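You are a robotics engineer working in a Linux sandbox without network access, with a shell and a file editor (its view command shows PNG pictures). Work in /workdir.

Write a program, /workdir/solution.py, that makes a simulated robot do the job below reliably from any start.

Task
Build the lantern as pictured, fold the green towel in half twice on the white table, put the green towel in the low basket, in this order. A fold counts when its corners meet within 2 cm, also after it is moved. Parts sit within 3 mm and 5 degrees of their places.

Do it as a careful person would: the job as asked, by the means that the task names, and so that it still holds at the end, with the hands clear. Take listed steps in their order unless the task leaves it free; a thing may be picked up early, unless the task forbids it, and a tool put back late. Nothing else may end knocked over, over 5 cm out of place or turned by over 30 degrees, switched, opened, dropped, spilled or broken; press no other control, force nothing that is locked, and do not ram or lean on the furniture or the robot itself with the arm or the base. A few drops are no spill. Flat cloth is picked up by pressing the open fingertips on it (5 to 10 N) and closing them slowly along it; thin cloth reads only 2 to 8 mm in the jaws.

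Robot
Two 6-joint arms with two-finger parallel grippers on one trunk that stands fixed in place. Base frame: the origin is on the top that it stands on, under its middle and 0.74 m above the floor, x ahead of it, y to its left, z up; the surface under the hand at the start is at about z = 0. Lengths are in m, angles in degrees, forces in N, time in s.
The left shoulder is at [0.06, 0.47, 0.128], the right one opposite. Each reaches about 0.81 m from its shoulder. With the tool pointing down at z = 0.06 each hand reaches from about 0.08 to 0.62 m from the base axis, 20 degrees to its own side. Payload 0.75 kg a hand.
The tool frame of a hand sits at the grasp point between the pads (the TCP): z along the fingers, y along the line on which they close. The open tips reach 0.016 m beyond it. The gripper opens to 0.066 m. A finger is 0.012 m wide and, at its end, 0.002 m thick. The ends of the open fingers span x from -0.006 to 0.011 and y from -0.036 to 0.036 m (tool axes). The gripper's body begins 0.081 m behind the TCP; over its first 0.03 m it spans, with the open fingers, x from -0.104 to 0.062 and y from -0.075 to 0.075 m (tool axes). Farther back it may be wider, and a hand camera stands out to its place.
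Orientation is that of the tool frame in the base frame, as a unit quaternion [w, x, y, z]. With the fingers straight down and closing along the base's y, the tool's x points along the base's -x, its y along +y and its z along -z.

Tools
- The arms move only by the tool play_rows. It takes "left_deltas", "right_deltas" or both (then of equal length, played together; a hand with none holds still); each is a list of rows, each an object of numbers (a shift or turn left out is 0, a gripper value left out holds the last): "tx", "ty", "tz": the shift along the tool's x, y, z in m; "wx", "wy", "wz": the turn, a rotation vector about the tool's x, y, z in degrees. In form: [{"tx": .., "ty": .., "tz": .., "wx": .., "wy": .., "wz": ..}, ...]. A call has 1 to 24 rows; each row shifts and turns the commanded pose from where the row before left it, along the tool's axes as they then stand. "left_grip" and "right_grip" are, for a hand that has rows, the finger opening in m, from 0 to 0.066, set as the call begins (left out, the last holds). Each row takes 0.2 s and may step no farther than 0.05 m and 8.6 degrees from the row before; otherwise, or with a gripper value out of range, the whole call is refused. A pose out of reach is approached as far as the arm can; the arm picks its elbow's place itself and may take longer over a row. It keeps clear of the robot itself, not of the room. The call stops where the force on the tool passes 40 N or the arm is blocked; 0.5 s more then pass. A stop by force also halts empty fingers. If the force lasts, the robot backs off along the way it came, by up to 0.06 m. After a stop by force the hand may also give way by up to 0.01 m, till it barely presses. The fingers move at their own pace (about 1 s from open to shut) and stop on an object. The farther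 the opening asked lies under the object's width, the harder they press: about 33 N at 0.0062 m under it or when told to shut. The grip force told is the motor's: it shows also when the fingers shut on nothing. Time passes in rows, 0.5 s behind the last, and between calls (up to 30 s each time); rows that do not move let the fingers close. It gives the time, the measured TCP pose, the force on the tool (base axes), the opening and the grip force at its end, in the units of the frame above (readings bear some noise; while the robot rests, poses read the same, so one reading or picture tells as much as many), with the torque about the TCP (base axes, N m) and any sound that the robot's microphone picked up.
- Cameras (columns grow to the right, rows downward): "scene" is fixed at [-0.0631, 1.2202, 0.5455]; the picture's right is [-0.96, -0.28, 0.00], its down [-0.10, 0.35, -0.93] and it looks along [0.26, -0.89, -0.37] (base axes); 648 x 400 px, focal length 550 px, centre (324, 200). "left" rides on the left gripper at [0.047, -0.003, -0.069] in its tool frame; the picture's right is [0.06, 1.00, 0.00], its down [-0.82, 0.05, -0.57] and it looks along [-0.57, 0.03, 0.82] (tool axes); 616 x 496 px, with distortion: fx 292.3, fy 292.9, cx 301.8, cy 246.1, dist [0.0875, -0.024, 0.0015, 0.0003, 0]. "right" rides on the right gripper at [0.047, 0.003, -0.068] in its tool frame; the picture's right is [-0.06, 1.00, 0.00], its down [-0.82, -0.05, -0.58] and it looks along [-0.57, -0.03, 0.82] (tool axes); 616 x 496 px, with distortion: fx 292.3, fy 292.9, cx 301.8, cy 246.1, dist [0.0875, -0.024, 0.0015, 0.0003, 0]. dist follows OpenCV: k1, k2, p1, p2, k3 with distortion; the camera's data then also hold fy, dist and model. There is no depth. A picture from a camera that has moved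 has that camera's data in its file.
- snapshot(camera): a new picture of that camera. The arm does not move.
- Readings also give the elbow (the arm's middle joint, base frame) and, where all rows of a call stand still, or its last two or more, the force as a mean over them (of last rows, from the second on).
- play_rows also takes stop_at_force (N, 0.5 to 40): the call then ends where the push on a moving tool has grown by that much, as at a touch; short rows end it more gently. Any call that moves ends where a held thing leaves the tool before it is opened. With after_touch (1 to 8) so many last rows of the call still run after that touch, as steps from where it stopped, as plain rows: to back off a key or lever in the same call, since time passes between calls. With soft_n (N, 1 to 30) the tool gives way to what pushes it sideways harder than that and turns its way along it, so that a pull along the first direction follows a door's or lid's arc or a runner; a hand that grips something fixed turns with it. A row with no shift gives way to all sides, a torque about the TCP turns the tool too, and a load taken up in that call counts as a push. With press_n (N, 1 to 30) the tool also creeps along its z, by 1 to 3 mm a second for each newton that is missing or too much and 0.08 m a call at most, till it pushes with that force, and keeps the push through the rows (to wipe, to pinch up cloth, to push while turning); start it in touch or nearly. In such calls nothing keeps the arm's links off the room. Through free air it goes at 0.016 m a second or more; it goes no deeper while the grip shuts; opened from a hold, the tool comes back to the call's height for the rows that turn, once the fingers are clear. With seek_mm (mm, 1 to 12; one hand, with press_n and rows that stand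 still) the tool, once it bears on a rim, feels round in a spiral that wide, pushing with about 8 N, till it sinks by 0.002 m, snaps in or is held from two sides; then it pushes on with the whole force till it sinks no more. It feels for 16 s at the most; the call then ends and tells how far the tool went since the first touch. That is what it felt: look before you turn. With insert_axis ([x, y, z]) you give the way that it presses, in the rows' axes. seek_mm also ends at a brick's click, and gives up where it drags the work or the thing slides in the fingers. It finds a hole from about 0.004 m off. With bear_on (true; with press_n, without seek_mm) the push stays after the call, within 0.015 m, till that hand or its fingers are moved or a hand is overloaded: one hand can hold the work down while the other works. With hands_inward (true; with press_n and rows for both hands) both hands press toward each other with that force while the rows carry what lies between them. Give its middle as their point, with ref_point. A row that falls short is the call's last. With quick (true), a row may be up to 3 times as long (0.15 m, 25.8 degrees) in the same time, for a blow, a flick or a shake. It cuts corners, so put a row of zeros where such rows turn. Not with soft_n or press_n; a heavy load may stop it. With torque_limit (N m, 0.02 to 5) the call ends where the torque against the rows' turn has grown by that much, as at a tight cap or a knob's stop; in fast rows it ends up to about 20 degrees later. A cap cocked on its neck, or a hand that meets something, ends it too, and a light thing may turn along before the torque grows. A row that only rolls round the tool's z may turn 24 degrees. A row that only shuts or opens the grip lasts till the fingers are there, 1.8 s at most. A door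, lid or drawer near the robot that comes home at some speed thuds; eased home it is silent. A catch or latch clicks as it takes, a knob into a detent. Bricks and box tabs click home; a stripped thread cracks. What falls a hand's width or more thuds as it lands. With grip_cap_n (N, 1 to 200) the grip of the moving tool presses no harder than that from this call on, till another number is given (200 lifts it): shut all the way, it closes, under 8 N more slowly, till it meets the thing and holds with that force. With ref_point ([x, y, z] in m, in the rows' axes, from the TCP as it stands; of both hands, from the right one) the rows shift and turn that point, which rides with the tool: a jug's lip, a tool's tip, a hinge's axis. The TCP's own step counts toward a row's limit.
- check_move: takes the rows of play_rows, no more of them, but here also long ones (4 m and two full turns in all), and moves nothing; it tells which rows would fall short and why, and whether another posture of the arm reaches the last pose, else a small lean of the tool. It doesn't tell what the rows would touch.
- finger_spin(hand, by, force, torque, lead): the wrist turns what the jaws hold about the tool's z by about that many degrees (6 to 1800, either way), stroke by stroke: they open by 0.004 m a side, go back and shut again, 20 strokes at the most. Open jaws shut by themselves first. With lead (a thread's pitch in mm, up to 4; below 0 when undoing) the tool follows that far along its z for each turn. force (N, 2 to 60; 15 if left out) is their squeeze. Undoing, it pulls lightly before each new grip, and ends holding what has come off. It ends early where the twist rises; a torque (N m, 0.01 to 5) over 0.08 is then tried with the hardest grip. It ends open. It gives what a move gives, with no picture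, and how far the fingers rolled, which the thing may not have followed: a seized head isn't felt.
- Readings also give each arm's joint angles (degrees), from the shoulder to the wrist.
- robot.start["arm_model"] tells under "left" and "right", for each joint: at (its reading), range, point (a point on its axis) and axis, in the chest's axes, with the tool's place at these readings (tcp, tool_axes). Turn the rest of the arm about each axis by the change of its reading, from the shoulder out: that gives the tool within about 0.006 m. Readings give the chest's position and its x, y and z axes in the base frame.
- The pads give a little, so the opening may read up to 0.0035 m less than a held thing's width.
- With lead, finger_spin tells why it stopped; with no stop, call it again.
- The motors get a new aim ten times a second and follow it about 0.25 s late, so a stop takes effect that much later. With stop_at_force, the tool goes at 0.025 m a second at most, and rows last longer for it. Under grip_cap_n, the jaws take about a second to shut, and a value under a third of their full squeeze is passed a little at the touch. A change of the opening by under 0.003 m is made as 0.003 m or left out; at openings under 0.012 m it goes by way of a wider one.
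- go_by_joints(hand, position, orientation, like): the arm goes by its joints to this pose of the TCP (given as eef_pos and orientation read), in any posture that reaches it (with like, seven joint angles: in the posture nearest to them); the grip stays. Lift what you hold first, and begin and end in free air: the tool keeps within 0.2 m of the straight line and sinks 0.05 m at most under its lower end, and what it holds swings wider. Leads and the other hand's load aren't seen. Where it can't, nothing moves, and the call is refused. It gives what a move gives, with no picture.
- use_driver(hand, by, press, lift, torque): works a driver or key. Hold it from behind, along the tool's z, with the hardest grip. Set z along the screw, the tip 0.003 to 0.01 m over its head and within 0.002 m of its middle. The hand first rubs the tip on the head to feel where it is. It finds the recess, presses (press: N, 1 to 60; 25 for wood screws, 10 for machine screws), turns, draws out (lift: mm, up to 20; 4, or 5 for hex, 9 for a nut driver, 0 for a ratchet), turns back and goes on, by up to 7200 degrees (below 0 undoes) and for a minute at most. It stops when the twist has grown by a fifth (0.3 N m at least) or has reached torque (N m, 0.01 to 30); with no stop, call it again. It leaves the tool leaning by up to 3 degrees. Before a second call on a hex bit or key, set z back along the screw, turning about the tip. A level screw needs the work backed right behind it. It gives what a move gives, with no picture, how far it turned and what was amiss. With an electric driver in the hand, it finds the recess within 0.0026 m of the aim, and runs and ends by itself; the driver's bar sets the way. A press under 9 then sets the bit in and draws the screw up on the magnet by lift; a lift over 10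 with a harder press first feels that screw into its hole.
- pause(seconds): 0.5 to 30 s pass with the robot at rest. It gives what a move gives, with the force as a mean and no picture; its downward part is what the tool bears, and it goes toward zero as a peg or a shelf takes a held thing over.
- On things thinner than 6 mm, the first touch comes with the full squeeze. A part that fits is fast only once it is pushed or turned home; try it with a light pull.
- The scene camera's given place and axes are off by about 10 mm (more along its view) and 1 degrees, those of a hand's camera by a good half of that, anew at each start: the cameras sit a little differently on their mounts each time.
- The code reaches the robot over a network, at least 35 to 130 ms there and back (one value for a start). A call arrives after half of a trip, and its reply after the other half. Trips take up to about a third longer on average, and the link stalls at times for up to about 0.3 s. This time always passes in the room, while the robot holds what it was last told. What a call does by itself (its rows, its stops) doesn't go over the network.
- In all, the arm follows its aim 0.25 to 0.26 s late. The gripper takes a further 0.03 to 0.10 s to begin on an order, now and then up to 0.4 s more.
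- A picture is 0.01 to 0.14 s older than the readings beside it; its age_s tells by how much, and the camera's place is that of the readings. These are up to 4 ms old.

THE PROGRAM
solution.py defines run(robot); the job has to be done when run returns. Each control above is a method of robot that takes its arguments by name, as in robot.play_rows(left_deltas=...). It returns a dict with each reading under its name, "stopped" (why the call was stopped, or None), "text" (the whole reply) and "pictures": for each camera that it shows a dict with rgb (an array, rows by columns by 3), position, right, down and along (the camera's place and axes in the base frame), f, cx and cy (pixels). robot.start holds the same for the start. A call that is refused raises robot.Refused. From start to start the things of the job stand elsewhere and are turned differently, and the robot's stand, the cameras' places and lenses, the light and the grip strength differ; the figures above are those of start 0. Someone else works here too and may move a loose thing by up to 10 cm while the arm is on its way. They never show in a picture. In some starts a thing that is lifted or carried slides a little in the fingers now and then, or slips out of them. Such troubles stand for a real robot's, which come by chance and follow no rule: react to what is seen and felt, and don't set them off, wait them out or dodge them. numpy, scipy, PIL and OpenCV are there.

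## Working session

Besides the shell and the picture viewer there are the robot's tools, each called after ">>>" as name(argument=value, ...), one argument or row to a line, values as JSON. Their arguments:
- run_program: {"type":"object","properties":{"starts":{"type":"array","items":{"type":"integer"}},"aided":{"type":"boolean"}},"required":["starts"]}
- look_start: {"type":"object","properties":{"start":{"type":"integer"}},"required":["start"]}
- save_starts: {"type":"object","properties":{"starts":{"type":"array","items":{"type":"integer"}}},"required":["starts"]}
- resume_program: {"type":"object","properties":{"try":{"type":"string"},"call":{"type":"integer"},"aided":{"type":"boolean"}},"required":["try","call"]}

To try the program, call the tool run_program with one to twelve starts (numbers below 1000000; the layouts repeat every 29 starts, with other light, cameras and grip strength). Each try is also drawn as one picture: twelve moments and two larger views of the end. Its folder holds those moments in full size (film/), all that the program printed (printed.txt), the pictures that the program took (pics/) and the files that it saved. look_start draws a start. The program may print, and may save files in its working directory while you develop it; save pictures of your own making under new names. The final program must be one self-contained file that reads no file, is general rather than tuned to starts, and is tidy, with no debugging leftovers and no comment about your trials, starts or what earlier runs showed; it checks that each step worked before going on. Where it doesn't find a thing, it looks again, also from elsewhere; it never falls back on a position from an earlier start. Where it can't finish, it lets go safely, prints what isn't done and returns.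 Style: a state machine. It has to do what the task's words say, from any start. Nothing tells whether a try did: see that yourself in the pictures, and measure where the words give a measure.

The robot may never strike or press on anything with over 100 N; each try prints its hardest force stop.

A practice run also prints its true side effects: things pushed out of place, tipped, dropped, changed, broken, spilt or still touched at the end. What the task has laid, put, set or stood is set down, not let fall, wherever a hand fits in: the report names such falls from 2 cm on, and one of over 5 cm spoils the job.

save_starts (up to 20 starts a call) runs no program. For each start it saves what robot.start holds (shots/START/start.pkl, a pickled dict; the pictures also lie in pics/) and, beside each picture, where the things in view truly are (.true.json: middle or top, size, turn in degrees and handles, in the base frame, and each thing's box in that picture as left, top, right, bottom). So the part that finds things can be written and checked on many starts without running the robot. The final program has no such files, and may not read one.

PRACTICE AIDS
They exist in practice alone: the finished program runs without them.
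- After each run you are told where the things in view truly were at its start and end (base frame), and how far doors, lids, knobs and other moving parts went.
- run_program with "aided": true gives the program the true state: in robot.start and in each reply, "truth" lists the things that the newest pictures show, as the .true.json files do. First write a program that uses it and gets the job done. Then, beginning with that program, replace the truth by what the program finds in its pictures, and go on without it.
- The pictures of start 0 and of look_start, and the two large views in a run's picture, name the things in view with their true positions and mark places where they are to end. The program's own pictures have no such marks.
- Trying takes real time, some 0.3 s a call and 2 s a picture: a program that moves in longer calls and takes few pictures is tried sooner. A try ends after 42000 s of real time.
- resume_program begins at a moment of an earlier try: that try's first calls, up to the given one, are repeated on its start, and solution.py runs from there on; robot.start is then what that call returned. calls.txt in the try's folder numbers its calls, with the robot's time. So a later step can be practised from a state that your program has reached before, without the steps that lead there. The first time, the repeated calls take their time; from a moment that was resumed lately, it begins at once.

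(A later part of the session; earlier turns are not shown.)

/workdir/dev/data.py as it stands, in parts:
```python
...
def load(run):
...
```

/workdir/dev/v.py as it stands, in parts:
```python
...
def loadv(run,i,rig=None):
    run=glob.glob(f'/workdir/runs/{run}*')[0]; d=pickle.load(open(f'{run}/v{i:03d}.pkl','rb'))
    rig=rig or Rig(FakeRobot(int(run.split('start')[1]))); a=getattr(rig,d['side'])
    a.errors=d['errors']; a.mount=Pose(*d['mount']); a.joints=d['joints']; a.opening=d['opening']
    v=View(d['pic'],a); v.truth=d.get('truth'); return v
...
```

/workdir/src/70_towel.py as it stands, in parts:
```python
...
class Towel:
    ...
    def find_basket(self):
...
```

```bash
cd /workdir; cat src/50_lantern.py
```

```text
# ---------------------------------------------------------------- building the lantern

SEAT = {FOOT: 0.0, CUP: 0.024, TEALIGHT: 0.0287, GLASS: 0.024, BAND: 0.024, CROWN: 0.088}    # above the table
MOUTH = {FOOT: 0.0, CUP: 0.030, TEALIGHT: 0.038, GLASS: 0.030, BAND: 0.094, CROWN: 0.094}   # where it enters
# Where the fingertips take each part: how far ahead of them its axis is, their height on it and its width there.
# The band is wider than the jaws open, so it is taken by a chord.
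GRIP = {FOOT: (0.0, 0.025, 0.055), CUP: (0.0, 0.008, 0.045), TEALIGHT: (0.0, 0.010, 0.038),
        GLASS: (0.0, 0.050, 0.062), BAND: (0.019, 0.003, 0.065), CROWN: (0.0, 0.008, 0.064)}
BAND_SQUEEZE = 0.0626                                      # a harder grip would shoot it out of the jaws
CLEAR_HEIGHT = 0.135

# Looks over the left arm's side of the table: bearing, reach, height, yaw from the bearing, lean.
SURVEY = [(-35, 0.33, 0.23, 0, 15), (-65, 0.33, 0.23, 0, 10), (-75, 0.17, 0.22, -15, -3), (-35, 0.16, 0.22, 0, -3),
          (5, 0.17, 0.22, 10, -3), (0, 0.33, 0.23, 0, 15), (-5, 0.36, 0.21, -75, 10), (-25, 0.44, 0.20, -110, 5),
          (-55, 0.42, 0.20, 80, 10), (-65, 0.30, 0.19, 60, 20)]
SURVEY_AGAIN = [(-45, 0.42, 0.2, 20, 10), (-20, 0.42, 0.2, 0, 10), (5, 0.42, 0.2, 10, 10), (25, 0.28, 0.22, 0, 5),
                (-15, 0.25, 0.2, 30, 0), (-55, 0.24, 0.2, -30, 0), (-70, 0.38, 0.2, -50, 5), (-80, 0.26, 0.2, -45, 5),
                (-40, 0.30, 0.2, 150, 0), (-60, 0.44, 0.2, 0, 5)]


def hand_hull(opening):
    """Points on the outside of the hand, tool frame."""
    half = opening / 2 / MM
    fingers = [(x + (x - 2.5) * share * 1.3, side * (half + 3 + 19 * share), 16 - 44 * share)
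               for x in (-6, 2.5, 11) for side in (1, -1) for share in (0, 0.25, 0.5, 1, 1.5)]
    body = [(x, y, -81) for x in (-35, 0, 35) for y in (-75, -40, 0, 40, 75)]
    ends = [(x, y, z) for x, z in ((-104, -81), (-70, -81), (45, -52), (66, -62)) for y in (-25, 0, 25)]
    return np.array(fingers + body + ends) * MM


def clearance(points, posts):
    """Least distance of points from upright posts (x, y, radius, height)."""
    aside = np.linalg.norm(points[:, None, :2] - posts[:, :2], axis=2) - posts[:, 2]
    above = points[:, 2:] - posts[:, 3]
    return np.where((aside > 0) & (above > 0), np.hypot(aside, above), np.maximum(aside, above)).min()


class Lantern:
    """The left arm's work: it finds the parts and fits them together one by one."""

    def __init__(self, rig):
        self.rig, self.arm = rig, rig.left
        self.places = {}                   # where each loose part, and the foot, stands
        self.fitted = []                   # parts that sit on the foot
        self.views, self.ground = [], None
        self.held = None                   # pose of the part in the hand, tool frame
        self.taken_at = None               # the hand's pose when it took that part
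        self.width, self.lean, self.tries = 0.0, 0.0, 0
        self.foot_lost = False

    def stack(self, foot=None):
        foot = self.places[FOOT] if foot is None else foot
        return {shape: Pose(foot + UP * SEAT[shape]) for shape in [FOOT] + self.fitted}

    def standing(self, but=None):
        things = {**{shape: Pose(place) for shape, place in self.places.items()}, **self.stack()}
        return {shape: pose for shape, pose in things.items() if shape is not but}

    def look_around(self, stations):
        views = []
        for bearing, reach, height, yaw, lean in stations:
            place = at_height(self.arm.shoulder + direction(bearing) * reach, height)
            self.arm.travel(Pose(place, hand_axes(bearing + yaw, lean)), CLEAR_HEIGHT, OPEN)
            views.append(self.arm.look())
        return views

    def sightings_in(self, views, slack):
        for view in views:
            view.place()
        found = [sight(view, shape, Pose(place), self.standing(but=shape), slack, least=0.72)
                 for view in views for shape, place in self.places.items()]
        return [s for s in found if s and s.extent > 0.4 and colour_fits(s)]

    def survey(self):
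        """Finds all parts and calibrates the left arm on them."""
        views = self.look_around(SURVEY)
        self.arm.get_to_know_camera(views)
        for slack, stations in ((0.06, []), (0.015, []), (0.015, SURVEY_AGAIN)):
            views += self.look_around(stations)
            for view in views:
                view.place()
            sightings = agreed([s for view in views for s in spot_parts(view, PARTS, slack)], 1.2 * slack)
            if len(sightings) < 6:
                raise Trouble("hardly any of the lantern's parts are in sight")
            self.places = calibrate([self.arm], sightings, {})
            if slack < 0.05 and len(self.places) == len(PARTS):
                self.views = views
                return
        raise Trouble("some of the lantern's parts are not in sight")

    def calibrate_other_arm(self, arm):
        """The right arm looks at the same parts, so that both arms agree on where things are."""
        nearest = sorted(self.places.values(), key=lambda place: place[1])
        views = []
        for i, (bearing, reach, height, twist) in enumerate([(55, 0.33, 0.25, 0), (70, 0.45, 0.17, -35), (62, 0.56, 0.24, 35),
                                                             (50, 0.52, 0.27, -30), (72, 0.55, 0.16, 30), (65, 0.42, 0.30, 0),
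                                                             (72, 0.37, 0.17, 30)]):
            place = at_height(arm.shoulder + direction(bearing) * reach, height)
            pose = arm.viewpoint(place, nearest[i % 3], twist)
            if arm.reaches(pose):
                arm.go(pose, OPEN)
                views.append(arm.look())
        arm.get_to_know_camera(views)
        for view in views:
            view.place()
        sightings = [s for view in views for s in spot_parts(view, PARTS, 0.08)]
        sightings = [s for s in sightings if length(s.pose.p - self.places[s.shape]) < 0.11]
        if len(sightings) < 3:
            raise Trouble("the right hand does not see the lantern's parts")
        calibrate([arm], sightings, self.places)
        sightings = self.sightings_in(self.views + views, 0.01)
        self.places.update(calibrate([self.arm, arm], sightings, {}))
        for view in self.views:
            view.place()
        self.ground = Ground(self.views, self.places, self.arm.shoulder)

    def gripping(self, shape, place, yaw, lean):
        """The hand's pose when it holds the part that stands at `place`."""
        ahead, height, _ = GRIP[shape]
        height += 0.004 * np.sin(np.radians(abs(lean)))
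        return tips_at(place - direction(yaw) * ahead + UP * height, hand_axes(yaw, lean))

    def opening_for(self, shape):
        return min(OPEN, GRIP[shape][2] + 0.012)

    def best_way(self, shape, place, leans, headroom=0.06):
        """The yaw and lean at which the hand takes a part at `place` with the most room around it."""
        posts = [(*pose.p[:2], other.radius, pose.p[2] + other.height) for other, pose in self.standing(but=shape).items()
                 if length((pose.p - place)[:2]) > 0.01]
        base = self.arm.shoulder[:2]
        posts = np.array(posts + [(*base, 0.11, 0.012), (*base, 0.06, 0.2), (0, 0, 0.05, 0.5)])
        hull, bearing = hand_hull(self.opening_for(shape)), self.arm.bearing(place)
        best_lean, widest = (-10, 160) if shape is BAND else (0, 130)
        ways = []
        for lean in leans:
            for turn in np.arange(-widest, widest, 10) + 3.7 * self.tries % 10:
                pose = self.gripping(shape, place, bearing + turn, lean)
                joints = [self.arm.joints_for(p, margin=5) for p in (pose, pose.shifted(UP * headroom))]
                if all(q is not None and q[2] > 36 for q in joints):
                    points = pose.outward(hull)
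                    room = min(clearance(points, posts), 0.02) + min(self.ground.chart.lookup(self.ground.room, points).min(), 0.01)
                    awkward = 0.04 * abs(turn) + (0.7 if shape is BAND else 0.5 if lean < 0 else 0.2) * abs(lean - best_lean)
                    ways.append((room / MM - awkward, bearing + turn, lean))
        if not ways:
            raise Trouble(f"the {shape.name} is out of reach")
        return max(ways)[1:]

    def find_foot(self, view, slack, in_hand=None):
        """Sights the foot under the parts that sit on it; a large slack searches the table round about."""
        def others(foot):
            things = {**self.standing(), **self.stack(foot), **(in_hand or {})}
            return {shape: pose for shape, pose in things.items() if shape is not FOOT}

        place = self.places[FOOT]
        if slack > 0.02 and len(Outline(view, FOOT, Pose(place), others(place)).points) >= 14:
            shifts = Chart((-slack, -slack), (slack, slack), 0.003).points().reshape(-1, 3)
            place = best_shift(view, FOOT, Pose(place), others(place), shifts, 0.003).p
        found = sight(view, FOOT, Pose(place), others(place), min(slack, 0.012), least=0.75)
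        if found and found.extent > 0.2 and abs(found.pose.p[2]) < 0.006:
            self.places[FOOT], self.foot_lost = found.pose.p, False
            note("foot", found.pose.p / MM, found)
            return True
        return False

    def look_for(self, shape):
        """Looks for a part that is not where it was: from near by, then from all over."""
        arm, was = self.arm, self.places[shape]
        stations = sorted(SURVEY + SURVEY_AGAIN, key=lambda s: length(
            (arm.shoulder + direction(s[0]) * s[1] + direction(s[0] + s[3]) * 0.08 - was)[:2]))
        for station in stations:
            view, = self.look_around([station])
            found = [s for s in spot_parts(view, PARTS, 0.012) if s.shape is shape]
            if found:
                self.places[shape] = at_height(found[0].pose.p, 0)
            if self.find_foot(view, 0.12) if shape is FOOT else found:
                return
        raise Trouble(f"the {shape.name} is not in sight")

    def carry(self, shape, goal):
        """Takes the held part to a pose: round the loose parts rather than over them, and no higher than it takes."""
        arm, things = self.arm, self.standing(but=shape)
        start, end = (at_height((pose * self.held).p, 0) for pose in (arm.target, goal))
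        ways = []
        for aside in (0.0, 0.04, -0.04, 0.08, -0.08, 0.12, -0.12):
            bend = np.cross(UP, unit(end - start)) * aside
            way = np.vstack([np.linspace(start, (start + end) / 2 + bend, 10), np.linspace((start + end) / 2 + bend, end, 10)])
            gaps = {other: np.linalg.norm(way[:, :2] - pose.p[:2], axis=1).min() for other, pose in things.items()}
            height = max([0.02] + [things[other].p[2] + other.height for other in things if gaps[other] < 0.17]) + 0.022 + GRIP[shape][1]
            free = min([0.01] + [gaps[other] - other.radius - shape.radius for other in self.places if other not in (shape, FOOT)])
            middle = arm.above(arm.target.toward(goal, 0.5).shifted(bend), height)
            if not aside or arm.reaches(middle) and self.ground.chart.lookup(self.ground.room, way[9:10]) > 0.11:
                ways.append((free - 0.15 * abs(aside), height, [middle] if aside else []))
        _, height, stops = max(ways, key=lambda way: way[0])
        for pose in stops + [goal]:
            arm.travel(pose, height)

    def site(self):
        """Where to build: a spot with room round it, in easy reach and well away from the towel."""
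        spots = self.ground.chart.points().reshape(-1, 3)
        reach = np.linalg.norm(spots[:, :2] - self.arm.shoulder[:2], axis=1)
        gaps = np.min([np.linalg.norm(spots - place, axis=1) - shape.radius
                       for shape, place in self.places.items() if shape is not FOOT], axis=0) - FOOT.radius
        room = self.ground.room.ravel()
        merit = (2 * np.minimum(gaps, 0.045) + np.minimum(spots[:, 1] - self.ground.towel_side, 0.29) + np.minimum(room, 0.12)
                 - 0.3 * np.maximum(np.abs(reach - 0.32) - 0.05, 0))
        staying = np.linalg.norm(spots - self.places[FOOT], axis=1) < 0.005
        usable = (gaps > 0.015) & (room > 0.07) & (self.ground.bare_room.ravel() > 0.03) & (0.2 < reach) & (reach < 0.45)
        return spots[np.where(staying, merit + 0.015, np.where(usable, merit, -1)).argmax()]

    def pick(self, shape):
        arm, place = self.arm, self.places[shape]
        level = place[2] if place[2] > 0.01 else 0.0
        self.tries += 1
        yaw, self.lean = self.best_way(shape, place, range(-20, 36, 5))
        back = -direction(yaw) * (0.005 if shape is BAND else 0.0)       # the band is nudged into the jaws
        over = UP * (shape.height - GRIP[shape][1] + 0.004)
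        lookout = self.gripping(shape, place + over, yaw, self.lean) * Pose([0.012, 0, -0.045])
        arm.travel(lookout, CLEAR_HEIGHT, self.opening_for(shape))
        for slack in (0.012, 0.003):
            found = sight(arm.look(), shape, Pose(place), self.standing(but=shape), slack, least=0.55)
            if not found:
                self.look_for(shape)
                raise Trouble(f"the {shape.name} has been moved")
            ray = found.pose.p - found.view.camera.p
            place = found.pose.p + ray * (np.clip(found.pose.p[2], level - 0.002, level + 0.004) - found.pose.p[2]) / ray[2]
            hover = self.gripping(shape, place + over + back, yaw, self.lean)
            note("pick", shape.name, yaw, self.lean, place / MM, found)
            for attempt in range(6):
                miss = (hover.outward(TIPS) - arm.tips) @ about_z(yaw)
                if length(miss) < 0.002 and abs(miss[1]) < max(0.0005, (self.opening_for(shape) - GRIP[shape][2]) / 5):
                    break
                arm.play(arm.ease_down(hover, 0.005))
                if slack > 0.01:
                    break
        self.places[shape] = place
        grip = self.gripping(shape, place, yaw, self.lean)
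        arm.move(grip.shifted(back), grip.shifted(-1.4 * back), step=0.003, free=False)
        for attempt in range(3):
            high = arm.tips[2] - grip.outward(TIPS)[2]
            if abs(high) < 0.001:
                break
            if high > 0.005:
                raise Trouble(f"a finger has come down on the {shape.name}")
            arm.move(arm.target.shifted(-UP * high), step=0.001, free=False)
        if shape is BAND:
            place = self.places[BAND] = at_height(arm.tips + direction(yaw) * GRIP[BAND][0], place[2])
        arm.hold_still(5, grip=BAND_SQUEEZE if shape is BAND else 0)
        self.held, self.taken_at, self.width = arm.pose.inverse() * Pose(place), arm.target, arm.opening
        note("gripped", arm.opening / MM, (arm.pose.p - arm.target.p) / MM, arm.force)
        if abs(arm.opening - GRIP[shape][2]) > (0.0008 if shape is BAND else 0.005):
            raise Trouble(f"the fingers have missed the {shape.name}")
        arm.move(arm.target.shifted(UP * 0.04), step=0.01)
        self.measure_held(shape, arm.look(), 0.005)

    def is_holding(self):
        least = BAND_SQUEEZE + 0.0006 if self.width > BAND_SQUEEZE + 0.0015 else max(0.03, self.width - 0.003)
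        return self.held is not None and least < self.arm.opening < self.width + 0.002

    def measure_held(self, shape, view, slack=0.004):
        found = sight(view, shape, view.tool * self.held, self.standing(but=shape), slack, lean=1.5, least=0.5)
        if not found or not self.is_holding():
            raise Trouble(f"the {shape.name} is not held as it should be")
        self.held = view.tool.inverse() * found.pose
        note("held", self.held.p / MM, found.pose.R[:2, 2] * 57.3, found, self.arm.opening / MM)

    def measure_seat(self, shape, view, slack):
        """The lantern's axis at table level, from the outlines of the foot and the glass; None if neither shows."""
        in_hand = {shape: view.tool * self.held}
        seen = self.find_foot(view, slack, in_hand)
        found = [self.places[FOOT]] if seen else []
        foot, things = self.places[FOOT], {**self.standing(), **in_hand}
        glass = GLASS in self.fitted and sight(view, GLASS, things.pop(GLASS), things, least=0.6)
        if glass and glass.extent > 0.2:
            ray = glass.pose.outward(UP * GLASS.height) - view.camera.p
            rim = view.camera.p + ray * (foot[2] + SEAT[GLASS] + GLASS.height - view.camera.p[2]) / ray[2]
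            note("glass", rim / MM, glass)
            if length((rim - foot)[:2]) < 0.004:
                found.append(at_height(rim, foot[2]))
        return np.mean(found, axis=0) if found else None

    def upright(self, yaw):
        """The hand's axes that have the held part upright."""
        R = hand_axes(yaw, self.lean)
        return turned(np.degrees(np.cross(R @ self.held.R[:, 2], UP))) @ R

    def holding_at(self, place, R):
        return Pose(place - R @ self.held.p, R)

    def let_go(self, shape):
        arm = self.arm
        start = arm.target.shifted(UP * np.clip(arm.pose.p[2] - arm.target.p[2], 0.0, 0.01))
        if length(start.p - arm.target.p) > 0.001:
            arm.move(start.shifted(-UP * 0.0005), free=False)
        for attempt in range(3):
            arm.hold_still(3, grip=self.opening_for(shape))
            if arm.opening > self.opening_for(shape) - (0.0005 if shape is BAND else 0.003):
                break
            arm.hold_still(2, grip=arm.opening - 0.005)        # the gripper ignores an order that changes too little
        self.held = None
        away = -unit(at_height(start.R[:, 2] - start.R[:, 0], 0))
        if shape is BAND:
            start = start.shifted(away * 0.025 + UP * 0.002)
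        arm.move(start, start.shifted(UP * 0.02), start.shifted(UP * 0.05 + away * 0.001 * max(self.lean, 0)), step=0.006)

    def put_back(self, shape):
        """Frees the hand; a part that it still holds goes back where it was taken."""
        arm = self.arm
        arm.hold_still(1)
        if self.is_holding() and length(arm.target.p - self.taken_at.p) > 0.003:
            self.carry(shape, self.taken_at.shifted(UP * 0.02))
            arm.move(self.taken_at, step=0.004, free=False)
        self.let_go(shape)

    def set_down(self, shape, place):
        arm = self.arm
        R = self.upright(self.best_way(shape, place, [self.lean])[0])
        self.carry(shape, self.holding_at(place + UP * 0.02, R))
        self.measure_held(shape, arm.look())
        arm.move(self.holding_at(place - UP * 0.003, R), step=0.003, free=False)
        self.places[shape] = at_height((arm.pose * self.held).p, 0)
        self.let_go(shape)

    def lookouts(self, shape, view):
        """Poses near that of the view from which the foot should show beside the held part, the best first."""
        rated = []
        for shift in Chart((-0.12, -0.12), (0.13, 0.13), 0.06).points(0.05).reshape(-1, 3):
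            pose = view.tool.shifted(shift)
            if self.arm.reaches(pose) and self.ground.chart.lookup(self.ground.room, pose.p[None]) > 0.08:
                things = {**self.stack(self.places[FOOT] - shift), shape: view.tool * self.held}
                outline = Outline(view, FOOT, things.pop(FOOT), things)
                shown = view.shows(outline.pixels).sum() if len(outline.pixels) else 0
                rated.append((shown / outline.whole - 1.5 * length(shift), pose))
        return [pose for _, pose in sorted(rated, key=lambda entry: -entry[0])[:4]]

    def carry_to_lantern(self, shape):
        """Brings the held part over the lantern, also if that has been moved; gives the hand's yaw and the axis."""
        arm = self.arm
        top = max(SEAT[other] + other.height for other in self.stack())
        for attempt in range(3):
            foot = self.places[FOOT]
            yaw, _ = self.best_way(shape, foot + UP * SEAT[shape], [self.lean], top + 0.03 - SEAT[shape])
            self.carry(shape, self.holding_at(foot + UP * (top + 0.02), self.upright(yaw)))
            view = arm.look()
            self.measure_held(shape, view)
            if self.find_foot(view, 0.012, {shape: view.tool * self.held}):
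                return yaw, self.places[FOOT]
            for lookout in self.lookouts(shape, view):
                arm.go(lookout)
                view = arm.look()
                if self.find_foot(view, 0.12, {shape: view.tool * self.held}):
                    break
            else:
                break
            if length(self.places[FOOT] - foot) < 0.01:
                return yaw, self.places[FOOT]
        self.foot_lost = True
        raise Trouble("the foot is not where it was")

    def fit(self, shape):
        """Pecks at the seat, in a widening search, till the part goes in; then lowers it home."""
        arm = self.arm
        yaw, axis = self.carry_to_lantern(shape)
        hover = max(MOUTH[shape] + 0.004, *(SEAT[other] + other.height for other in self.stack()))
        hover += 0.016 if shape is TEALIGHT else 0.0           # any lower, its outline mingles with the cup's
        nudge = np.zeros(3)

        def height():
            return (arm.pose * self.held).p[2] - axis[2]

        for attempt in range(12):
            R = self.upright(yaw)
            arm.play(arm.ease_down(self.holding_at(axis + nudge + UP * hover, R), 0.005))
            view = arm.look()
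            self.measure_held(shape, view)
            nudge = 0.5 * nudge - 0.6 * at_height((arm.pose * self.held).p - axis, 0)
            measured = self.measure_seat(shape, view, 0.003)
            axis = axis if measured is None else measured
            aim = axis + nudge + direction(137.5 * attempt) * 0.0008 * np.sqrt(max(0, attempt - 1))
            arm.play(arm.ease_down(self.holding_at(aim + UP * (MOUTH[shape] - 0.005), R), 0.010), free=False)
            note("peck", ((arm.pose * self.held).p - axis - UP * MOUTH[shape]) / MM, arm.force)
            if height() > MOUTH[shape] - 0.002:
                continue
            for depth in (0.004, 0.007):
                arm.move(self.holding_at(aim + UP * (SEAT[shape] - depth), R), step=0.003, free=False)
                note("down", ((arm.pose * self.held).p - axis - UP * SEAT[shape]) / MM, arm.force, arm.opening / MM)
                if height() > SEAT[shape] - depth + 0.0015:
                    break
            else:
                self.foot_lost = True
                raise Trouble(f"the {shape.name} meets no seat")
            if not self.is_holding():
                raise Trouble(f"the {shape.name} has slipped")
            if height() < SEAT[shape] + 0.0015:
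                self.let_go(shape)
                return
        raise Trouble(f"the {shape.name} does not go in")

    def band_shows(self, view):
        """Whether the lower end of the glass, seen from the side, is covered by something dark."""
        foot = self.places[FOOT]
        spokes = np.array([direction(heading(view.camera.p - foot) + angle) for angle in range(-50, 51, 5)])
        band, glass = (np.median([sample(view.light, view.project(foot + spokes * radius + UP * (SEAT[BAND] + z)))[:, 0] for z in heights])
                       for radius, heights in ((BAND.radius, (0.012, 0.014)), (GLASS.radius, (0.024, 0.03))))
        note("band", band * 100, glass * 100)
        return band < 0.5 * glass

    def is_seated(self, shape):
        """Looks whether the part sits in its place; one that lies askew on the lantern is noted as loose there."""
        arm = self.arm
        for turn in (None, 0, 50, -50):
            if turn is not None:
                yaw = arm.bearing(self.places[FOOT]) + turn
                back, height = (0.11, 0.09) if shape is BAND else (0.05, 0.15)
                pose = arm.viewpoint(self.places[FOOT] - direction(yaw) * back + UP * height, self.places[FOOT] + UP * SEAT[shape])
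                if not arm.reaches(pose, pose.shifted(UP * 0.06)):
                    continue
                arm.travel(pose, CLEAR_HEIGHT)
            elif shape is BAND:
                continue
            view = arm.look()
            if not self.find_foot(view, 0.006, {shape: Pose(self.places[FOOT] + UP * SEAT[shape])}):
                continue
            if shape is BAND:
                return self.band_shows(view)
            seat = self.places[FOOT] + UP * SEAT[shape]
            found = sight(view, shape, Pose(seat), self.standing(but=shape), 0.004, lean=3, least=0.65)
            note("after", found and (found.pose.p - seat) / MM, found and found.pose.tilt(), found)
            if found and found.extent > 0.3 and found.pose.p[2] > seat[2] - 0.003 and (shape is GLASS or colour_fits(found)):
                if length((found.pose.p - seat)[:2]) < 0.004 and found.pose.p[2] < seat[2] + 0.0025 and found.pose.tilt() < 4:
                    return True
                if turn is not None:
                    self.places[shape] = found.pose.p
                    return False
        return False

    def accept(self, shape):
        self.fitted.append(shape)
        del self.places[shape]
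```

```bash
cd /workdir; cat dev/note.py dev/hooks.py dev/st.py dev/pp.sh dev/lt.py dev/v.py dev/cyc.py dev/cy.py dev/f1.py; ls runs | tail -40; df -h . | tail -1
```

```text
import time, pickle, os
np.set_printoptions(precision=1,suppress=True,linewidth=200)
START=int(os.getcwd().split('start')[-1]) if 'start' in os.getcwd() else -1
LOG=[]
def note(*a):
    print(*['[%.2f %.2f]'%(x.match,x.extent) if isinstance(x,Sighting) else '%.1f'%x if isinstance(x,float) else x for x in a],file=open('notes.txt','a'))
_look=Arm.look
def look(self):
    r=self.rig.robot.snapshot(camera=self.side); p=r['pictures'][self.side]
    LOG.append(dict(side=self.side,pic=p,joints=self.joints,opening=self.opening,errors=self.errors.copy(),mount=(self.mount.p,self.mount.R),truth=r.get('truth')))
    pickle.dump(LOG[-1],open('v%03d.pkl'%(len(LOG)-1),'wb')); note('#',len(LOG)-1)
    return View(p,self)
Arm.look=look

import io
class Counted:
    def __init__(s,r,n): s.r=r; s.n=n; s.start=r.start; s.Refused=r.Refused
    def __getattr__(s,k):
        f=getattr(s.r,k)
        def g(**kw):
            s.n+=1; out=f(**kw)
            if out.get('stopped'): note('STOPPED',s.n,out['stopped'])
            return out
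        return g
class Pick(pickle.Pickler):
    def persistent_id(s,o):
        if isinstance(o,Counted): return ('robot',)
        if isinstance(o,Shape): return ('shape',o.name)
        if isinstance(o,View): return ('none',)
        if isinstance(o,type) and globals().get(o.__name__) is o: return ('class',o.__name__)
class Unpick(pickle.Unpickler):
    def persistent_load(s,p):
        return {'robot':lambda:s.robot,'shape':lambda:globals()[p[1].upper()],'none':lambda:None,'class':lambda:globals()[p[1]]}[p[0]]()
BAIL=2; MEND=False; RESUME=None; UNTIL=None; PATCH=lambda job:None
def tr(job,tag):
    if not job.rig.robot.start.get('truth'): return
    r=job.rig.robot.r.snapshot(camera='scene'); job.rig.robot.n+=1
    t=[x for x in r.get('truth') or [] if x['name']=='green towel']
    if not t: return
    t=t[0]; c=np.array(t['own_corners']); f=lambda c:' '.join('%d,%d,%d'%tuple(np.round(p*1e3)) for p in c)
    note('TRUTH',f(c),'| rel',' '.join('%d,%d'%tuple(np.round((p-c[2])[:2]*1e3)) for p in c[[0,1,3]]),'| out',f(np.array(t['corners'])),'top %d open %.2f'%(t['top_z']*1e3,t['lies_open']))
def tints(job,run):
    import glob
    fs=sorted(glob.glob('/workdir/runs/%s*/v0*.pkl'%run))[:30]; ds=[pickle.load(open(f,'rb')) for f in fs]
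    for a in (job.rig.left,job.rig.right):
        vs=[View(d['pic'],a) for d in [d for d in ds if d['side']==a.side][:10]]; a.tint=np.median([v.white/v.white[1] for v in vs],axis=0)
def run(robot):
    if RESUME:
        import glob
        u=Unpick(open(glob.glob('/workdir/runs/%s*/ck%03d.pkl'%RESUME)[0],'rb')); u.robot=robot=Counted(robot,RESUME[1]); job=u.load()
    else:
        robot=Counted(robot,0); job=Job(robot)
    job.attempts=getattr(job,'attempts',0); job.good_folds=getattr(job,'good_folds',job.towel.folds if job.towel else 0); job.in_basket=False; PATCH(job); t0=time.time()
    while job.state and job.state!=UNTIL:
        Pick(open('ck%03d.pkl'%robot.n,'wb')).dump(job); note('==',job.state,'call',robot.n,'real',int(time.time()-t0))
        st=job.state; job.step()
        if job.towel and (job.setbacks>=BAIL or job.state=='open_fold' and not MEND) or job.setbacks>=BAIL+3: break
        if st in ('open_flap','slide_towel','fold_once','fold_twice','pick_up_towel','lay_in_basket','let_go','open_fold') : tr(job,st)
    Pick(open('ck%03d.pkl'%robot.n,'wb')).dump(job); note('== end',job.state,'call',robot.n,'real',int(time.time()-t0))
def resume_from(table):
    global RESUME
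    RESUME=table[START]
R76={130:('076_start130',351),131:('076_start131',298),132:('076_start132',313),133:('076_start133',326),134:('076_start134',380),136:('076_start136',431),137:('076_start137',323)}
import sys,glob,re
import numpy as np
# one line per step: corner misfits (c1,c2,c3 against c0), and the grips
for d in sorted(glob.glob('/workdir/runs/%s*'%sys.argv[1])):
    st=''; call=''; out=[]; ws=[]; last=None
    def flush():
        global ws,last
        if last is None: return
        c,top=last; f=lambda v:'%d,%d'%tuple(v[:2])
        if st in('fold_once','mend_half'): t='1-0 %s 2-3 %s'%(f(c[1]-c[0]),f(c[2]-c[3]))
        elif st in('open_flap','slide_towel','let_go'): t=None
        else: t=' '.join(f(c[i]-c[0]) for i in (1,2,3))+' MAX %d'%max(np.linalg.norm((a-b)[:2]) for a in c for b in c)
        out.append('\n   %s@%s %s | %s top %s'%(st,call,' '.join(ws),t,top) if t else ' %s(%s)'%(st[:4],' '.join(ws+[top]))); ws=[]; last=None
    for l in open(d+'/notes.txt'):
        l=re.sub(' +',' ',l).replace('[ ','[').replace(' ]',']'); w=l.split()
        if l.startswith('=='): flush(); st=w[1]; call=w[-3]
        elif l.startswith('VAR'): out.append(l.strip())
        elif l.startswith('take'): ws.append(w[1][0]+w[-1])
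        elif l.startswith('shut'): ws.append('w'+'/'.join(w[1:]))
        elif l.startswith('pinch'): ws.append('F%.0f'%float(w[-1].strip(']')))
        elif l.startswith('goal'): ws.append('g'+','.join(w[2:]).replace('.','').strip('[]'))
        elif l.startswith('TROUBLE'):
            if any(k in st for k in ('flap','towel','fold','half','quart','basket')): ws.append('!'+l[8:40].strip()+'!')
            else: out.append('!')
        elif l.startswith('misfit'): out.append('  seen '+' '.join('%d,%d'%tuple(round(float(x)) for x in g.split()) for g in re.findall(r'\[(.*?)\]',l)))
        elif l.startswith('TRUTH'): last=np.array([list(map(int,p.split(','))) for p in w[1:5]]),l.split('top ')[1].split()[0]
    flush(); print(d.split('_')[-1],''.join(out),'END',st)
#!/bin/bash
# pinch details of fold 2 and the carry
for d in "$@"; do for r in /workdir/runs/$d*; do echo ${r##*/}; awk '/== fold_twice/{f=1} f&&/^(pinch|shut|TRUTH|#|goal|misfit|TROUBLE)/{print} /== check_basket/{f=0}' $r/notes.txt | cut -d'|' -f1 | tr '\n' ';' | sed 's/  */ /g; s/TRUTH/\n    /g; s/pinch [a-z]*//g; s/touch [0-9.]* //g'; echo; done; done
import glob,sys,re
for r in sys.argv[1:]:
  for d in sorted(glob.glob('runs/%s_*'%r)):
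    sh='';st='';out=[];n=0
    for l in open(d+'/notes.txt'):
        w=l.split()
        if l.startswith('=='): st=w[1]; call=w[-3]
        if st=='find_basket': break
        if l.startswith('pick '): sh=w[1]
        if l.startswith('peck'): n+=1
        if l.startswith('TROUBLE'):
            t=re.sub(r'stopped in row \d+ \(left hand\): ','',l[8:].strip()); t=t.replace('the ','').replace('held thing left tool','DROP')[:26]
            e='%s/%s@%s:%s'%(sh,st[:3],call,t)
            if not out or out[-1].split(':')[1]!=t: out.append(e)
    print(d[5:].replace('start',''),'pecks',n,'OK' if st=='find_basket' or r=='031' else 'FAIL',' | '.join(out))
import sys; sys.path.insert(0,'/workdir/dev')
from lib import *
def loadv(run,i,rig=None):
    run=glob.glob(f'/workdir/runs/{run}*')[0]; d=pickle.load(open(f'{run}/v{i:03d}.pkl','rb'))
    rig=rig or Rig(FakeRobot(int(run.split('start')[1]))); a=getattr(rig,d['side'])
    a.errors=d['errors']; a.mount=Pose(*d['mount']); a.joints=d['joints']; a.opening=d['opening']
    v=View(d['pic'],a); v.truth=d.get('truth'); return v
def whole(v,label='',k=0.75):
    im=cv2.resize(cv2.rotate(rgb8(v),cv2.ROTATE_180),None,fx=k,fy=k,interpolation=cv2.INTER_AREA); cv2.putText(im,str(label),(4,16),0,0.55,(0,255,255),1); return im
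if __name__=='__main__':
    tiles([whole(loadv(sys.argv[1],int(i)),i,float(sys.argv[3])) for i in sys.argv[4:]],int(sys.argv[2]))

# repeated carries on the table, with variants of the pinch
LOOK=False
def cyc(job,o=66,a=40,l=None,z=24,draw=0,scoop=1,ridge=0,F_=12,steps=1):
    l=l if l is not None else 0 if ridge else 12
    T=job.towel; H=T.hands; arm=T.right
    T.look_over(); S=T.spread; H.park(T.left)
    p=Pinch(arm,S.turn+90,-90,-a*MM,o*MM); SCOOP[4]=scoop
    if ridge:
        R=p.axes(0); c=S.corners[0]; H.reach(arm,tips_at(at_height(c.tip,0.08)+p.across*-0.02+p.along*0.01,R))
        c=find_corner(arm.look(),Corner(at_height(c.tip,level(2)),c.inward),0.035,uppermost=False)
        m=at_height(c.tip,0.02)+p.across*p.aside+p.along*(ridge*MM+p.opening/2)
        h=H.touch(arm,m,R,p.opening)
        arm.hold_still(8,press_n=F_); note('press',h/MM,arm.tips[2]/MM,arm.force)
        for g in np.linspace(p.opening,0.02,steps+1)[1:-1]: arm.hold_still(2,grip=g,press_n=F_)
        arm.hold_still(6,grip=0,press_n=F_); note('shut',arm.opening/MM); note('after',arm.tips[2]/MM,arm.force); scoop=0
    else: H.straddle(p,S.corners[0],4); H.shut([p],4)
    LOOK and arm.look()
    if arm.opening<0.009: tr(job,''); H.release(arm,opening=0.066); tr(job,''); tr(job,''); return
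    tr(job,'')
    H.carry({arm:[(at_height(arm.tips,h)+p.along*i,p.axes(le),rows) for i,h,le,rows in ((0.025,0.065,30 if scoop else 12,5),(0.075,0.22,12,8),(0.075,0.33,12,4))]},3,free=True)
    F=Pose(np.array([0.272,-0.035,-0.004]),about_z(90)); q=Pinch(arm,90,-90,0,0); c=S.depth/2+p.aside
    H.carry({arm:[(F.outward(np.array([x,c*sh,h])),q.axes(le),rows) for x,sh,h,rows,le in (
        (0.04,0.25,0.33,6,12),(0.13,0.25,0.235,7,12),(0.09,0.3,0.195,4,12),(0.01,0.5,0.115,6,12),(-0.08+ridge*MM,0.75,max(0.04,z*MM+0.005),6,l),(-0.095+ridge*MM,0.75,z*MM,3,l))]},0)
    tr(job,'')
    if draw:
        s=arm.target
        arm.play(arm.line(s.shifted(-q.along*draw*MM+UP*draw*MM/3),step=0.012),0.04,free=False); arm.move(arm.target.shifted(UP*0.07))
    else: H.release(arm,opening=0.05,away=UP*0.1)
    tr(job,'')
def cycles(job):
    tr(job,'')
    for v in VARIANTS:
        note('== cyc',str(v).replace(' ',''),'call',job.rig.robot.n,'real 0')
        try: cyc(job,**v)
        except Trouble as t: note('TROUBLE',t); break
def run(robot):
    import glob
    u=Unpick(open(glob.glob('/workdir/runs/%s*/ck%03d.pkl'%RESUME)[0],'rb')); u.robot=robot=Counted(robot,RESUME[1]); cycles(u.load())
import sys,glob,numpy as np
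# per carry: free heights after shutting; offsets of c1,c2,c3 against c0 (lateral, longer), before and after
for d in sorted(sum([glob.glob('/workdir/runs/%s*'%a) for a in sys.argv[1:]],[])):
    print(d.split('/')[-1]); T=[]; f=lambda c:' '.join('%3d,%3d'%(x[0]-c[0][0],c[0][1]-x[1]) for x in c[1:])
    for l in open(d+'/notes.txt'):
        w=l.split()
        if l.startswith('== cyc'): v=w[2].replace("'",''); n=0
        if l.startswith('shut'): sh=w[1]
        if l.startswith('TROUBLE'): print('  ',l.strip()[:80])
        if l.startswith('TRUTH'):
            T.append(np.array([list(map(int,p.split(','))) for p in w[1:5]]))
            if len(T)==1: print('    start',f(T[0]))
            elif len(T)%3==1: print('         ',f(T[-1]),'| D',f(T[-1]-T[-4]),'| w',sh,'z',*T[-3][:,2],'|',v[-42:])
ORDER=[143,155,144,145,164,146,147,163,148,149,171,150]
_i=ORDER.index(START)
_s=(0.004,0.009)[_i//2%2]
FIRST_AIM={"left":((0.018,0.024)[_i%2],_s),"right":(0.028,_s)}
ASIDE=[(0.035,0.05,0.065)[_i//4],(-0.05,-0.065)[(_i+_i//2)%2]]
note('VAR',FIRST_AIM['left'][0]*1e3,_s*1e3,ASIDE[0]*1e3,ASIDE[1]*1e3)
Job.TOLERANCE=property(lambda s:0.02 if s.towel.folds==1 else 1)
BAIL=3; MEND=True
074_start122
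074_start123
074_start124
074_start125
074_start126
074_start127
074_start128
074_start129
075_start129
076_start130
076_start131
076_start132
076_start133
076_start134
076_start136
076_start137
076_start142
077_start133
078_start130
079_start130
080_start133
081_start133
082_start130
083_start133
084_start130
085_start133
086_start143
086_start144
086_start145
086_start146
086_start147
086_start148
086_start149
086_start150
086_start155
086_start163
086_start164
086_start171
087_start130
088_start130
/dev/vda        252G   13G   70G  15% /
```

```bash
cd /workdir; cat dev/lib.py; for s in 150 163; do echo == $s; awk '/== find_basket/{f=1} f' runs/086_start$s/notes.txt | head -40 | tr '\n' ';' | sed 's/  */ /g'; echo; done; python3 dev/st.py 086
```

```text
"""Loads src/* as a module-like namespace for offline work."""
import glob,pickle,sys,numpy as np
for _f in sorted(glob.glob('/workdir/src/*.py')):
    exec(compile(open(_f).read(),_f,'exec'),globals())
np.set_printoptions(precision=2,suppress=True,linewidth=200)
class FakeRobot:
    def __init__(s,n): s.start=pickle.load(open(f'/workdir/shots/{n%29}/start.pkl','rb'))
def rgb8(v,gain=0.8): return np.ascontiguousarray((np.clip(v.light*gain,0,1)**(1/2.2)*255).astype(np.uint8)[...,::-1])
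def overlay(v,items,others=None,zoom=3,size=None):
    """items: [(shape,pose)] -> rotated crop round the first"""
    im=cv2.resize(rgb8(v),None,fx=zoom,fy=zoom,interpolation=cv2.INTER_CUBIC); box=None
    for sh,p in items:
        o=Outline(v,sh,p,{k:q for k,q in (others or {}).items() if k is not sh}); ok=v.shows(o.pixels)
        for q,k in zip(o.pixels,ok): cv2.circle(im,tuple(np.int32((q+0.5)*zoom*8-4)),8,(0,255,0) if k else (255,0,0),-1,cv2.LINE_AA,3)
        if box is None: box=(o.pixels.min(0)+o.pixels.max(0))/2; half=size or max(60,int(np.ptp(o.pixels,axis=0).max()*0.65))
    c=cv2.getRectSubPix(im,(2*half*zoom,2*half*zoom),tuple(map(float,box*zoom)))
    return cv2.resize(cv2.rotate(c,cv2.ROTATE_180),(400,400),interpolation=cv2.INTER_AREA)
def tiles(ims,cols=4,name='/workdir/out/m.png'):
    ims=list(ims); ims+=[np.zeros_like(ims[0])]*(-len(ims)%cols)
    cv2.imwrite(name,np.vstack([np.hstack(ims[i:i+cols]) for i in range(0,len(ims),cols)]))
== 150
== find_basket call 207 real 359;# 70;basket [ 380. -357. 0.] 1.5 [-0. 28.9 57.7 89.4];# 71;basket [ 470. -446. 0.] -90.0 [ 0. 21.8 71. 83.5];# 72;basket [485. -71. 0.] -90.0 [-0. 9.5 19.6 87.7];# 73;basket [668. 443. 0.] -87.0 [ 0. 13.3 16.6 31.5];TROUBLE the basket is not in sight;== find_basket call 217 real 388;# 74;basket [ 380. -360. 0.] 0.0 [ 0. 29.7 66.4 84. ];# 75;basket [ 470. -446. 0.] -90.0 [ 0. 21.7 72.6 83.5];# 76;basket [485. -74. 0.] -90.0 [-0. 9.6 18.3 89.6];# 77;basket [668. 443. 0.] -87.0 [ 0. 14.2 18.9 32.3];TROUBLE the basket is not in sight;== find_basket call 227 real 419;# 78;basket [ 323. -360. 0.] 1.5 [-0. 26.8 71.1 79.6];# 79;basket [ 470. -446. 0.] -90.0 [ 0. 18.9 69.8 85.2];# 80;basket [ 329. -269. 0.] 0.0 [-0. 0. 71.4 82.4];# 81;basket [668. 443. 0.] -87.0 [ 0. 13.7 18.1 30.6];TROUBLE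 the basket is not in sight;== end find_basket call 237 real 446;
== 163
== find_basket call 161 real 283;# 53;basket [ 389. -366. 0.] -1.5 [-0. 21.2 75.8 81.4];# 54;basket [ 395. -293. 0.] -6.0 [-0. 21.3 29.5 66.5];# 55;basket [ 338. -275. 0.] -1.5 [-0. 0. 72.1 84.7];# 56;basket [542. 107. 0.] -24.0 [ 0. 12.9 15.3 16.3];TROUBLE the basket is not in sight;== find_basket call 171 real 313;# 57;basket [ 389. -366. 0.] -1.5 [-0. 18.8 71. 81.6];# 58;basket [ 479. -449. 0.] -90.0 [ 0. 13.1 56.4 81.4];# 59;basket [446. -83. 0.] 84.0 [ 0. 13. 15.8 80.6];# 60;basket [542. 107. 0.] -22.5 [ 0. 13.4 14.1 16.6];TROUBLE the basket is not in sight;== find_basket call 181 real 342;# 61;basket [ 389. -366. 0.] -1.5 [-0. 21. 72.2 79.9];# 62;basket [ 395. -290. 0.] -6.0 [-0. 18.2 37. 75.4];# 63;basket [437. -83. 0.] 87.0 [ 0. 11.7 13.8 98.7];# 64;basket [671. 446. 0.] -90.0 [ 0. 10.9 13.9 35. ];TROUBLE the basket is not in sight;== end find_basket call 191 real 371;
start143 VAR 18.0 4.0 35.0 -50.0 open(l3.4 18) open(r5.8 9) slid(9) slid(9)
   fold_once@295 F4 F11 w4.3/6.3 g-8,1 g-3,-7 | 1-0 -2,-2 2-3 1,-6 top 18  seen 2,1 3,1  seen 2,-4 6,-3
   fold_twice@334 F2 w9.9 g1,-10 | -4,-2 0,-7 -6,9 MAX 17 top 39  seen -5,24 -3,18
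   pick_up_towel@365 F10 w13.0 | 1,-21 1,-16 -9,7 MAX 29 top 376
   lay_in_basket@383  | -38,1 -37,-3 -22,9 MAX 38 top 46 END end
start144 VAR 18.0 9.0 35.0 -65.0!!!!!! END end
start145 VAR 24.0 9.0 35.0 -50.0 open(l4.0 18) open(r5.0 25) slid(10)
   fold_once@278 F4 F11 w4.0/4.0 g-12,4 g-1,-1 | 1-0 0,-7 2-3 -5,-11 top 22  seen 3,0 5,-6  seen -5,-10 -1,-8
   fold_twice@327 F9 !stopped in row 2 (left hand): th! | -1,-7 4,437 7,431 MAX 444 top 32 let_(19)
   fold_twice@352 F1 !stopped in row 4 (left hand): th! | -1,-7 -1,431 2,427 MAX 438 top 28 let_(19)
   fold_twice@375 F2 w6.6 g-2,-7 | -2,-7 -3,1 -5,13 MAX 20 top 35  seen -4,24 -4,22
   pick_up_towel@406 F11 w10.2 | -2,-14 -10,7 -12,16 MAX 31 top 376
   lay_in_basket@424  | -33,6 -24,7 -7,8 MAX 33 top 44 END end
start146 VAR 24.0 4.0 50.0 -65.0! open(l3.9 18) open(r4.5 32) slid(11)
   fold_once@265 F9 F10 w3.1/3.9 g-5,-4 g-3,-8 | 1-0 -1,-5 2-3 -6,-9 top 23  seen 0,0 2,-3  seen -3,-9 -1,-7
   fold_twice@314 F9 w10.4 g-1,-2 | 0,-6 -2,2 0,13 MAX 19 top 41  seen 0,22 -1,22
   pick_up_towel@345 F6 w12.6 | -3,-10 -14,5 -13,40 MAX 50 top 378
   lay_in_basket@363  | -10,6 9,13 16,12 MAX 26 top 40 END end
start147 VAR 18.0 9.0 50.0 -65.0! open(l3.5 18) open(r4.6 11) slid(10)
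   fold_once@273 F8 F12 w7.6/6.0 g-7,1 g-2,-1 | 1-0 9,-7 2-3 -1,-14 top 19  seen 7,1 9,-10  seen 2,-14 4,-15
   fold_twice@322 F4 w6.4 g-4,-2 | 9,-8 0,7 -4,14 MAX 25 top 40  seen -7,25 -8,22
   pick_up_towel@352 F9 w10.8 | -7,1 -22,40 -26,47 MAX 53 top 378
   lay_in_basket@371  | 4,15 19,22 24,27 MAX 36 top 40 END end
start148 VAR 18.0 4.0 65.0 -50.0 open(l4.9 18) open(r5.5 9) slid(9)
   fold_once@276 F9 F13 w8.6/5.9 g-8,-0 g-3,0 | 1-0 4,0 2-3 2,-8 top 20  seen 6,2 8,0  seen 4,-4 6,-4
   fold_twice@323 F3 w9.1 g2,-5 | 3,-1 15,-2 8,13 MAX 16 top 49  seen 9,14 6,18
   pick_up_towel@355 F9 w12.7 | 2,-5 16,-2 4,25 MAX 30 top 373
   lay_in_basket@373  | 2,-4 6,-17 25,-6 MAX 25 top 46 END end
start149 VAR 24.0 4.0 65.0 -65.0!! open(l3.1 18) open(r5.6 10) slid(10)
   fold_once@290 F10 F10 w8.1/4.0 g-4,-0 g-6,-9 | 1-0 5,-4 2-3 -4,-9 top 21  seen 4,0 6,-4  seen -2,-6 -1,-5
   fold_twice@338 F14 w9.6 g5,-3 | 5,-5 7,0 6,13 MAX 18 top 50  seen 4,19 0,20
   pick_up_towel@371 F7 w11.5 | 1,-9 -1,-4 -4,31 MAX 40 top 375
   lay_in_basket@389  | -2,18 6,15 22,21 MAX 30 top 48 END end
start150 VAR 24.0 9.0 65.0 -50.0! END end
start155 VAR 24.0 4.0 35.0 -65.0!! open(l3.6 18) open(r3.6 16) slid(11)
   fold_once@263 F9 F9 w5.6/4.4 g-8,0 g-0,-5 | 1-0 4,-3 2-3 -1,-6 top 20  seen 5,0 6,0  seen 2,-5 4,-4
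   fold_twice@302 F-1 w9.2 g-0,-3 | 4,-3 2,-1 -3,14 MAX 18 top 42  seen -6,17 -10,25
   pick_up_towel@333 F10 w13.6 | -1,-10 -11,-6 -23,19 MAX 36 top 381
   lay_in_basket@351  | -12,3 -3,8 4,14 MAX 19 top 43 END end
start163 VAR 24.0 9.0 50.0 -50.0 END end
start164 VAR 18.0 4.0 50.0 -50.0!! open(l4.7 18) open(r0.0 r0.0 r1.0 !the fingers have missed the towe! 17) let_(19) open(r3.9 9) slid(9)
   fold_once@311 F9 F12 w3.9/4.2 g-2,-2 g1,-8 | 1-0 3,-3 2-3 -1,-7 top 23  seen 10,-2 6,-1  seen -3,-7 0,-7
   fold_twice@353 F0 w9.1 g-0,-9 | -2,-4 0,1 -1,11 MAX 15 top 36  seen -8,8 -9,16
   pick_up_towel@388 F11 w12.2 | -1,-12 -10,-6 -8,7 MAX 20 top 377
   lay_in_basket@407  | 2,-7 7,4 23,3 MAX 23 top 54 END end
start171 VAR 18.0 9.0 65.0 -65.0! open(l4.4 18) open(r4.8 10) slid(10)
   fold_once@284 F7 F12 w3.7/4.1 g-7,-1 g-0,-8 | 1-0 15,-19 2-3 -8,-21 top 24  seen 12,-2 10,-24  seen -5,-19 -4,-25
   open_fold@330 r2.4 l4.1 | 289,-25 326,427 35,457 MAX 544 top 8 slid(8)
   fold_once@392 F9 F12 w5.8/4.1 g-14,4 g3,-7 | 1-0 -2,-7 2-3 -2,-7 top 20  seen 1,-1 -1,-6  seen -2,-4 -1,-6
   fold_twice@436 F0 w8.8 g2,-4 | -3,-7 -7,3 -8,14 MAX 21 top 41  seen -8,22 -6,30
   pick_up_towel@469 F10 w10.2 | -8,-13 -21,-1 -23,13 MAX 30 top 375
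   lay_in_basket@487  | -14,2 3,11 11,17 MAX 29 top 40 END end
```

```bash
cd /workdir; python3 dev/v.py 086_start150 3 0.7 70 71 72; python3 - <<'E'
import json,glob
for s in (5,18):
    for f in glob.glob(f'shots/{s}/pics/*scene*.true.json'):
        d=json.load(open(f)); d=d if isinstance(d,list) else d.get('things',d)
        for t in d:
            if 'basket' in t['name'] or 'towel' in t['name']: print(s,{k:v for k,v in t.items() if k!='box'})
E
```

```text
5 {'name': 'green towel', 'centre': [0.371, -0.012, 0.004], 'corners': [[0.314, 0.142, 0.004], [0.238, -0.246, 0.003], [0.413, -0.225, 0.014], [0.489, 0.23, 0.003]], 'top_z': 0.018, 'own_corners': [[0.238, -0.246, 0.003], [0.378, -0.121, 0.008], [0.489, 0.23, 0.003], [0.402, 0.047, 0.008]], 'lies_open': 0.81}
5 {'name': 'low basket', 'top': [0.384, -0.358, 0.004], 'size': [0.182, 0.362], 'yaw': -89.0}
5 {'name': 'low basket', 'centre': [0.384, -0.358, 0.034], 'size': [0.194, 0.374, 0.068], 'yaw': -89.0, 'tilt': 0, 'foot_top_z': [0.0, 0.068]}
18 {'name': 'green towel', 'centre': [0.371, -0.012, 0.004], 'corners': [[0.314, 0.142, 0.004], [0.238, -0.246, 0.003], [0.413, -0.225, 0.014], [0.489, 0.23, 0.003]], 'top_z': 0.018, 'own_corners': [[0.238, -0.246, 0.003], [0.378, -0.121, 0.008], [0.489, 0.23, 0.003], [0.402, 0.047, 0.008]], 'lies_open': 0.81}
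18 {'name': 'low basket', 'top': [0.39, -0.364, 0.004], 'size': [0.182, 0.362], 'yaw': -91.0}
18 {'name': 'low basket', 'centre': [0.39, -0.364, 0.034], 'size': [0.194, 0.374, 0.068], 'yaw': -91.0, 'tilt': 0, 'foot_top_z': [0.0, 0.068]}
```

View /workdir/out/m.png

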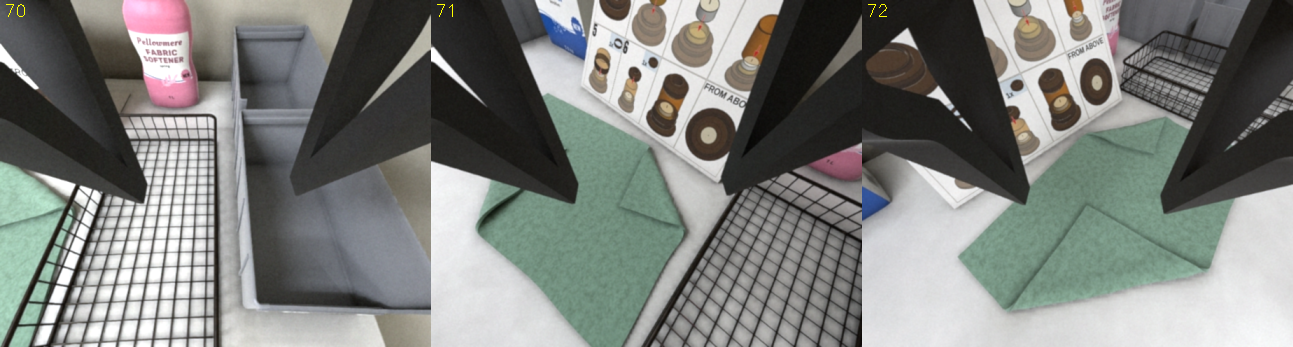

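```bash
cd /workdir; cat > /tmp/b.py <<'E'
import sys; sys.path.insert(0,'/workdir/dev')
from v import *
import lib
lib.note=lambda *a:print(*a)
for run,ids in (('086_start150',(70,71)),('086_start150',(74,75)),('086_start150',(78,79)),('086_start163',(53,54)),('086_start163',(57,58))):
    vs=[loadv(run,i) for i in ids]
    lib.find_basket(vs,np.array([0.35,-0.2,0]),3)
E
python3 /tmp/b.py; grep -n "glass\|TROUBLE\|==" runs/086_start144/notes.txt | cut -c1-140 | head -30; grep -n -A25 "TROUBLE" runs/086_start144/notes.txt | head -30 | tr '\n' ';'; ls runs/086_start144 | grep -v "^v\|^ck"
```

```text
basket [ 380. -359.    0.] 1.5 [-0.   52.75 80.93 91.1 ]
basket [ 380. -359.    0.] 1.5 [ 0.   54.79 78.87 90.98]
basket [ 380. -359.    0.] 1.5 [-0.   65.   84.08 85.07]
basket [ 389. -362.    0.] -1.5 [-0.   53.04 68.02 83.8 ]
basket [ 389. -362.    0.] -1.5 [-0.   49.08 64.19 84.88]
2:== survey call 0 real 0
19:== place_foot call 39 real 96
31:== pick_part call 55 real 121
39:== fit_part call 64 real 133
48:== check_part call 73 real 150
52:== pick_part call 74 real 151
60:== fit_part call 84 real 165
78:== check_part call 101 real 198
82:== pick_part call 102 real 199
84:pick glass -9.2 0 [397.1 385.3   0.1] [1.00 1.00]
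106:TROUBLE the glass is not in sight
107:== put_back call 146 real 257
108:== pick_part call 149 real 260
130:TROUBLE the glass is not in sight
131:== put_back call 191 real 314
132:== pick_part call 194 real 317
154:TROUBLE the glass is not in sight
155:== put_back call 236 real 373
156:== pick_part call 240 real 376
178:TROUBLE the glass is not in sight
179:== put_back call 282 real 434
180:== pick_part call 285 real 437
202:TROUBLE the glass is not in sight
203:== put_back call 327 real 492
204:== pick_part call 330 real 495
226:TROUBLE the glass is not in sight
227:== end put_back call 372 real 548
106:TROUBLE the glass is not in sight;107-== put_back call 146 real 257;108-== pick_part call 149 real 260;109-# 57;110-# 58;111-# 59;112-# 60;113-# 61;114-# 62;115-# 63;116-# 64;117-# 65;118-# 66;119-# 67;120-# 68;121-# 69;122-# 70;123-# 71;124-# 72;125-# 73;126-# 74;127-# 75;128-# 76;129-# 77;130:TROUBLE the glass is not in sight;131-== put_back call 191 real 314;132-== pick_part call 194 real 317;133-# 78;134-# 79;135-# 80;calls.txt
film
film.png
notes.txt
pics
printed.txt
solution.py
```

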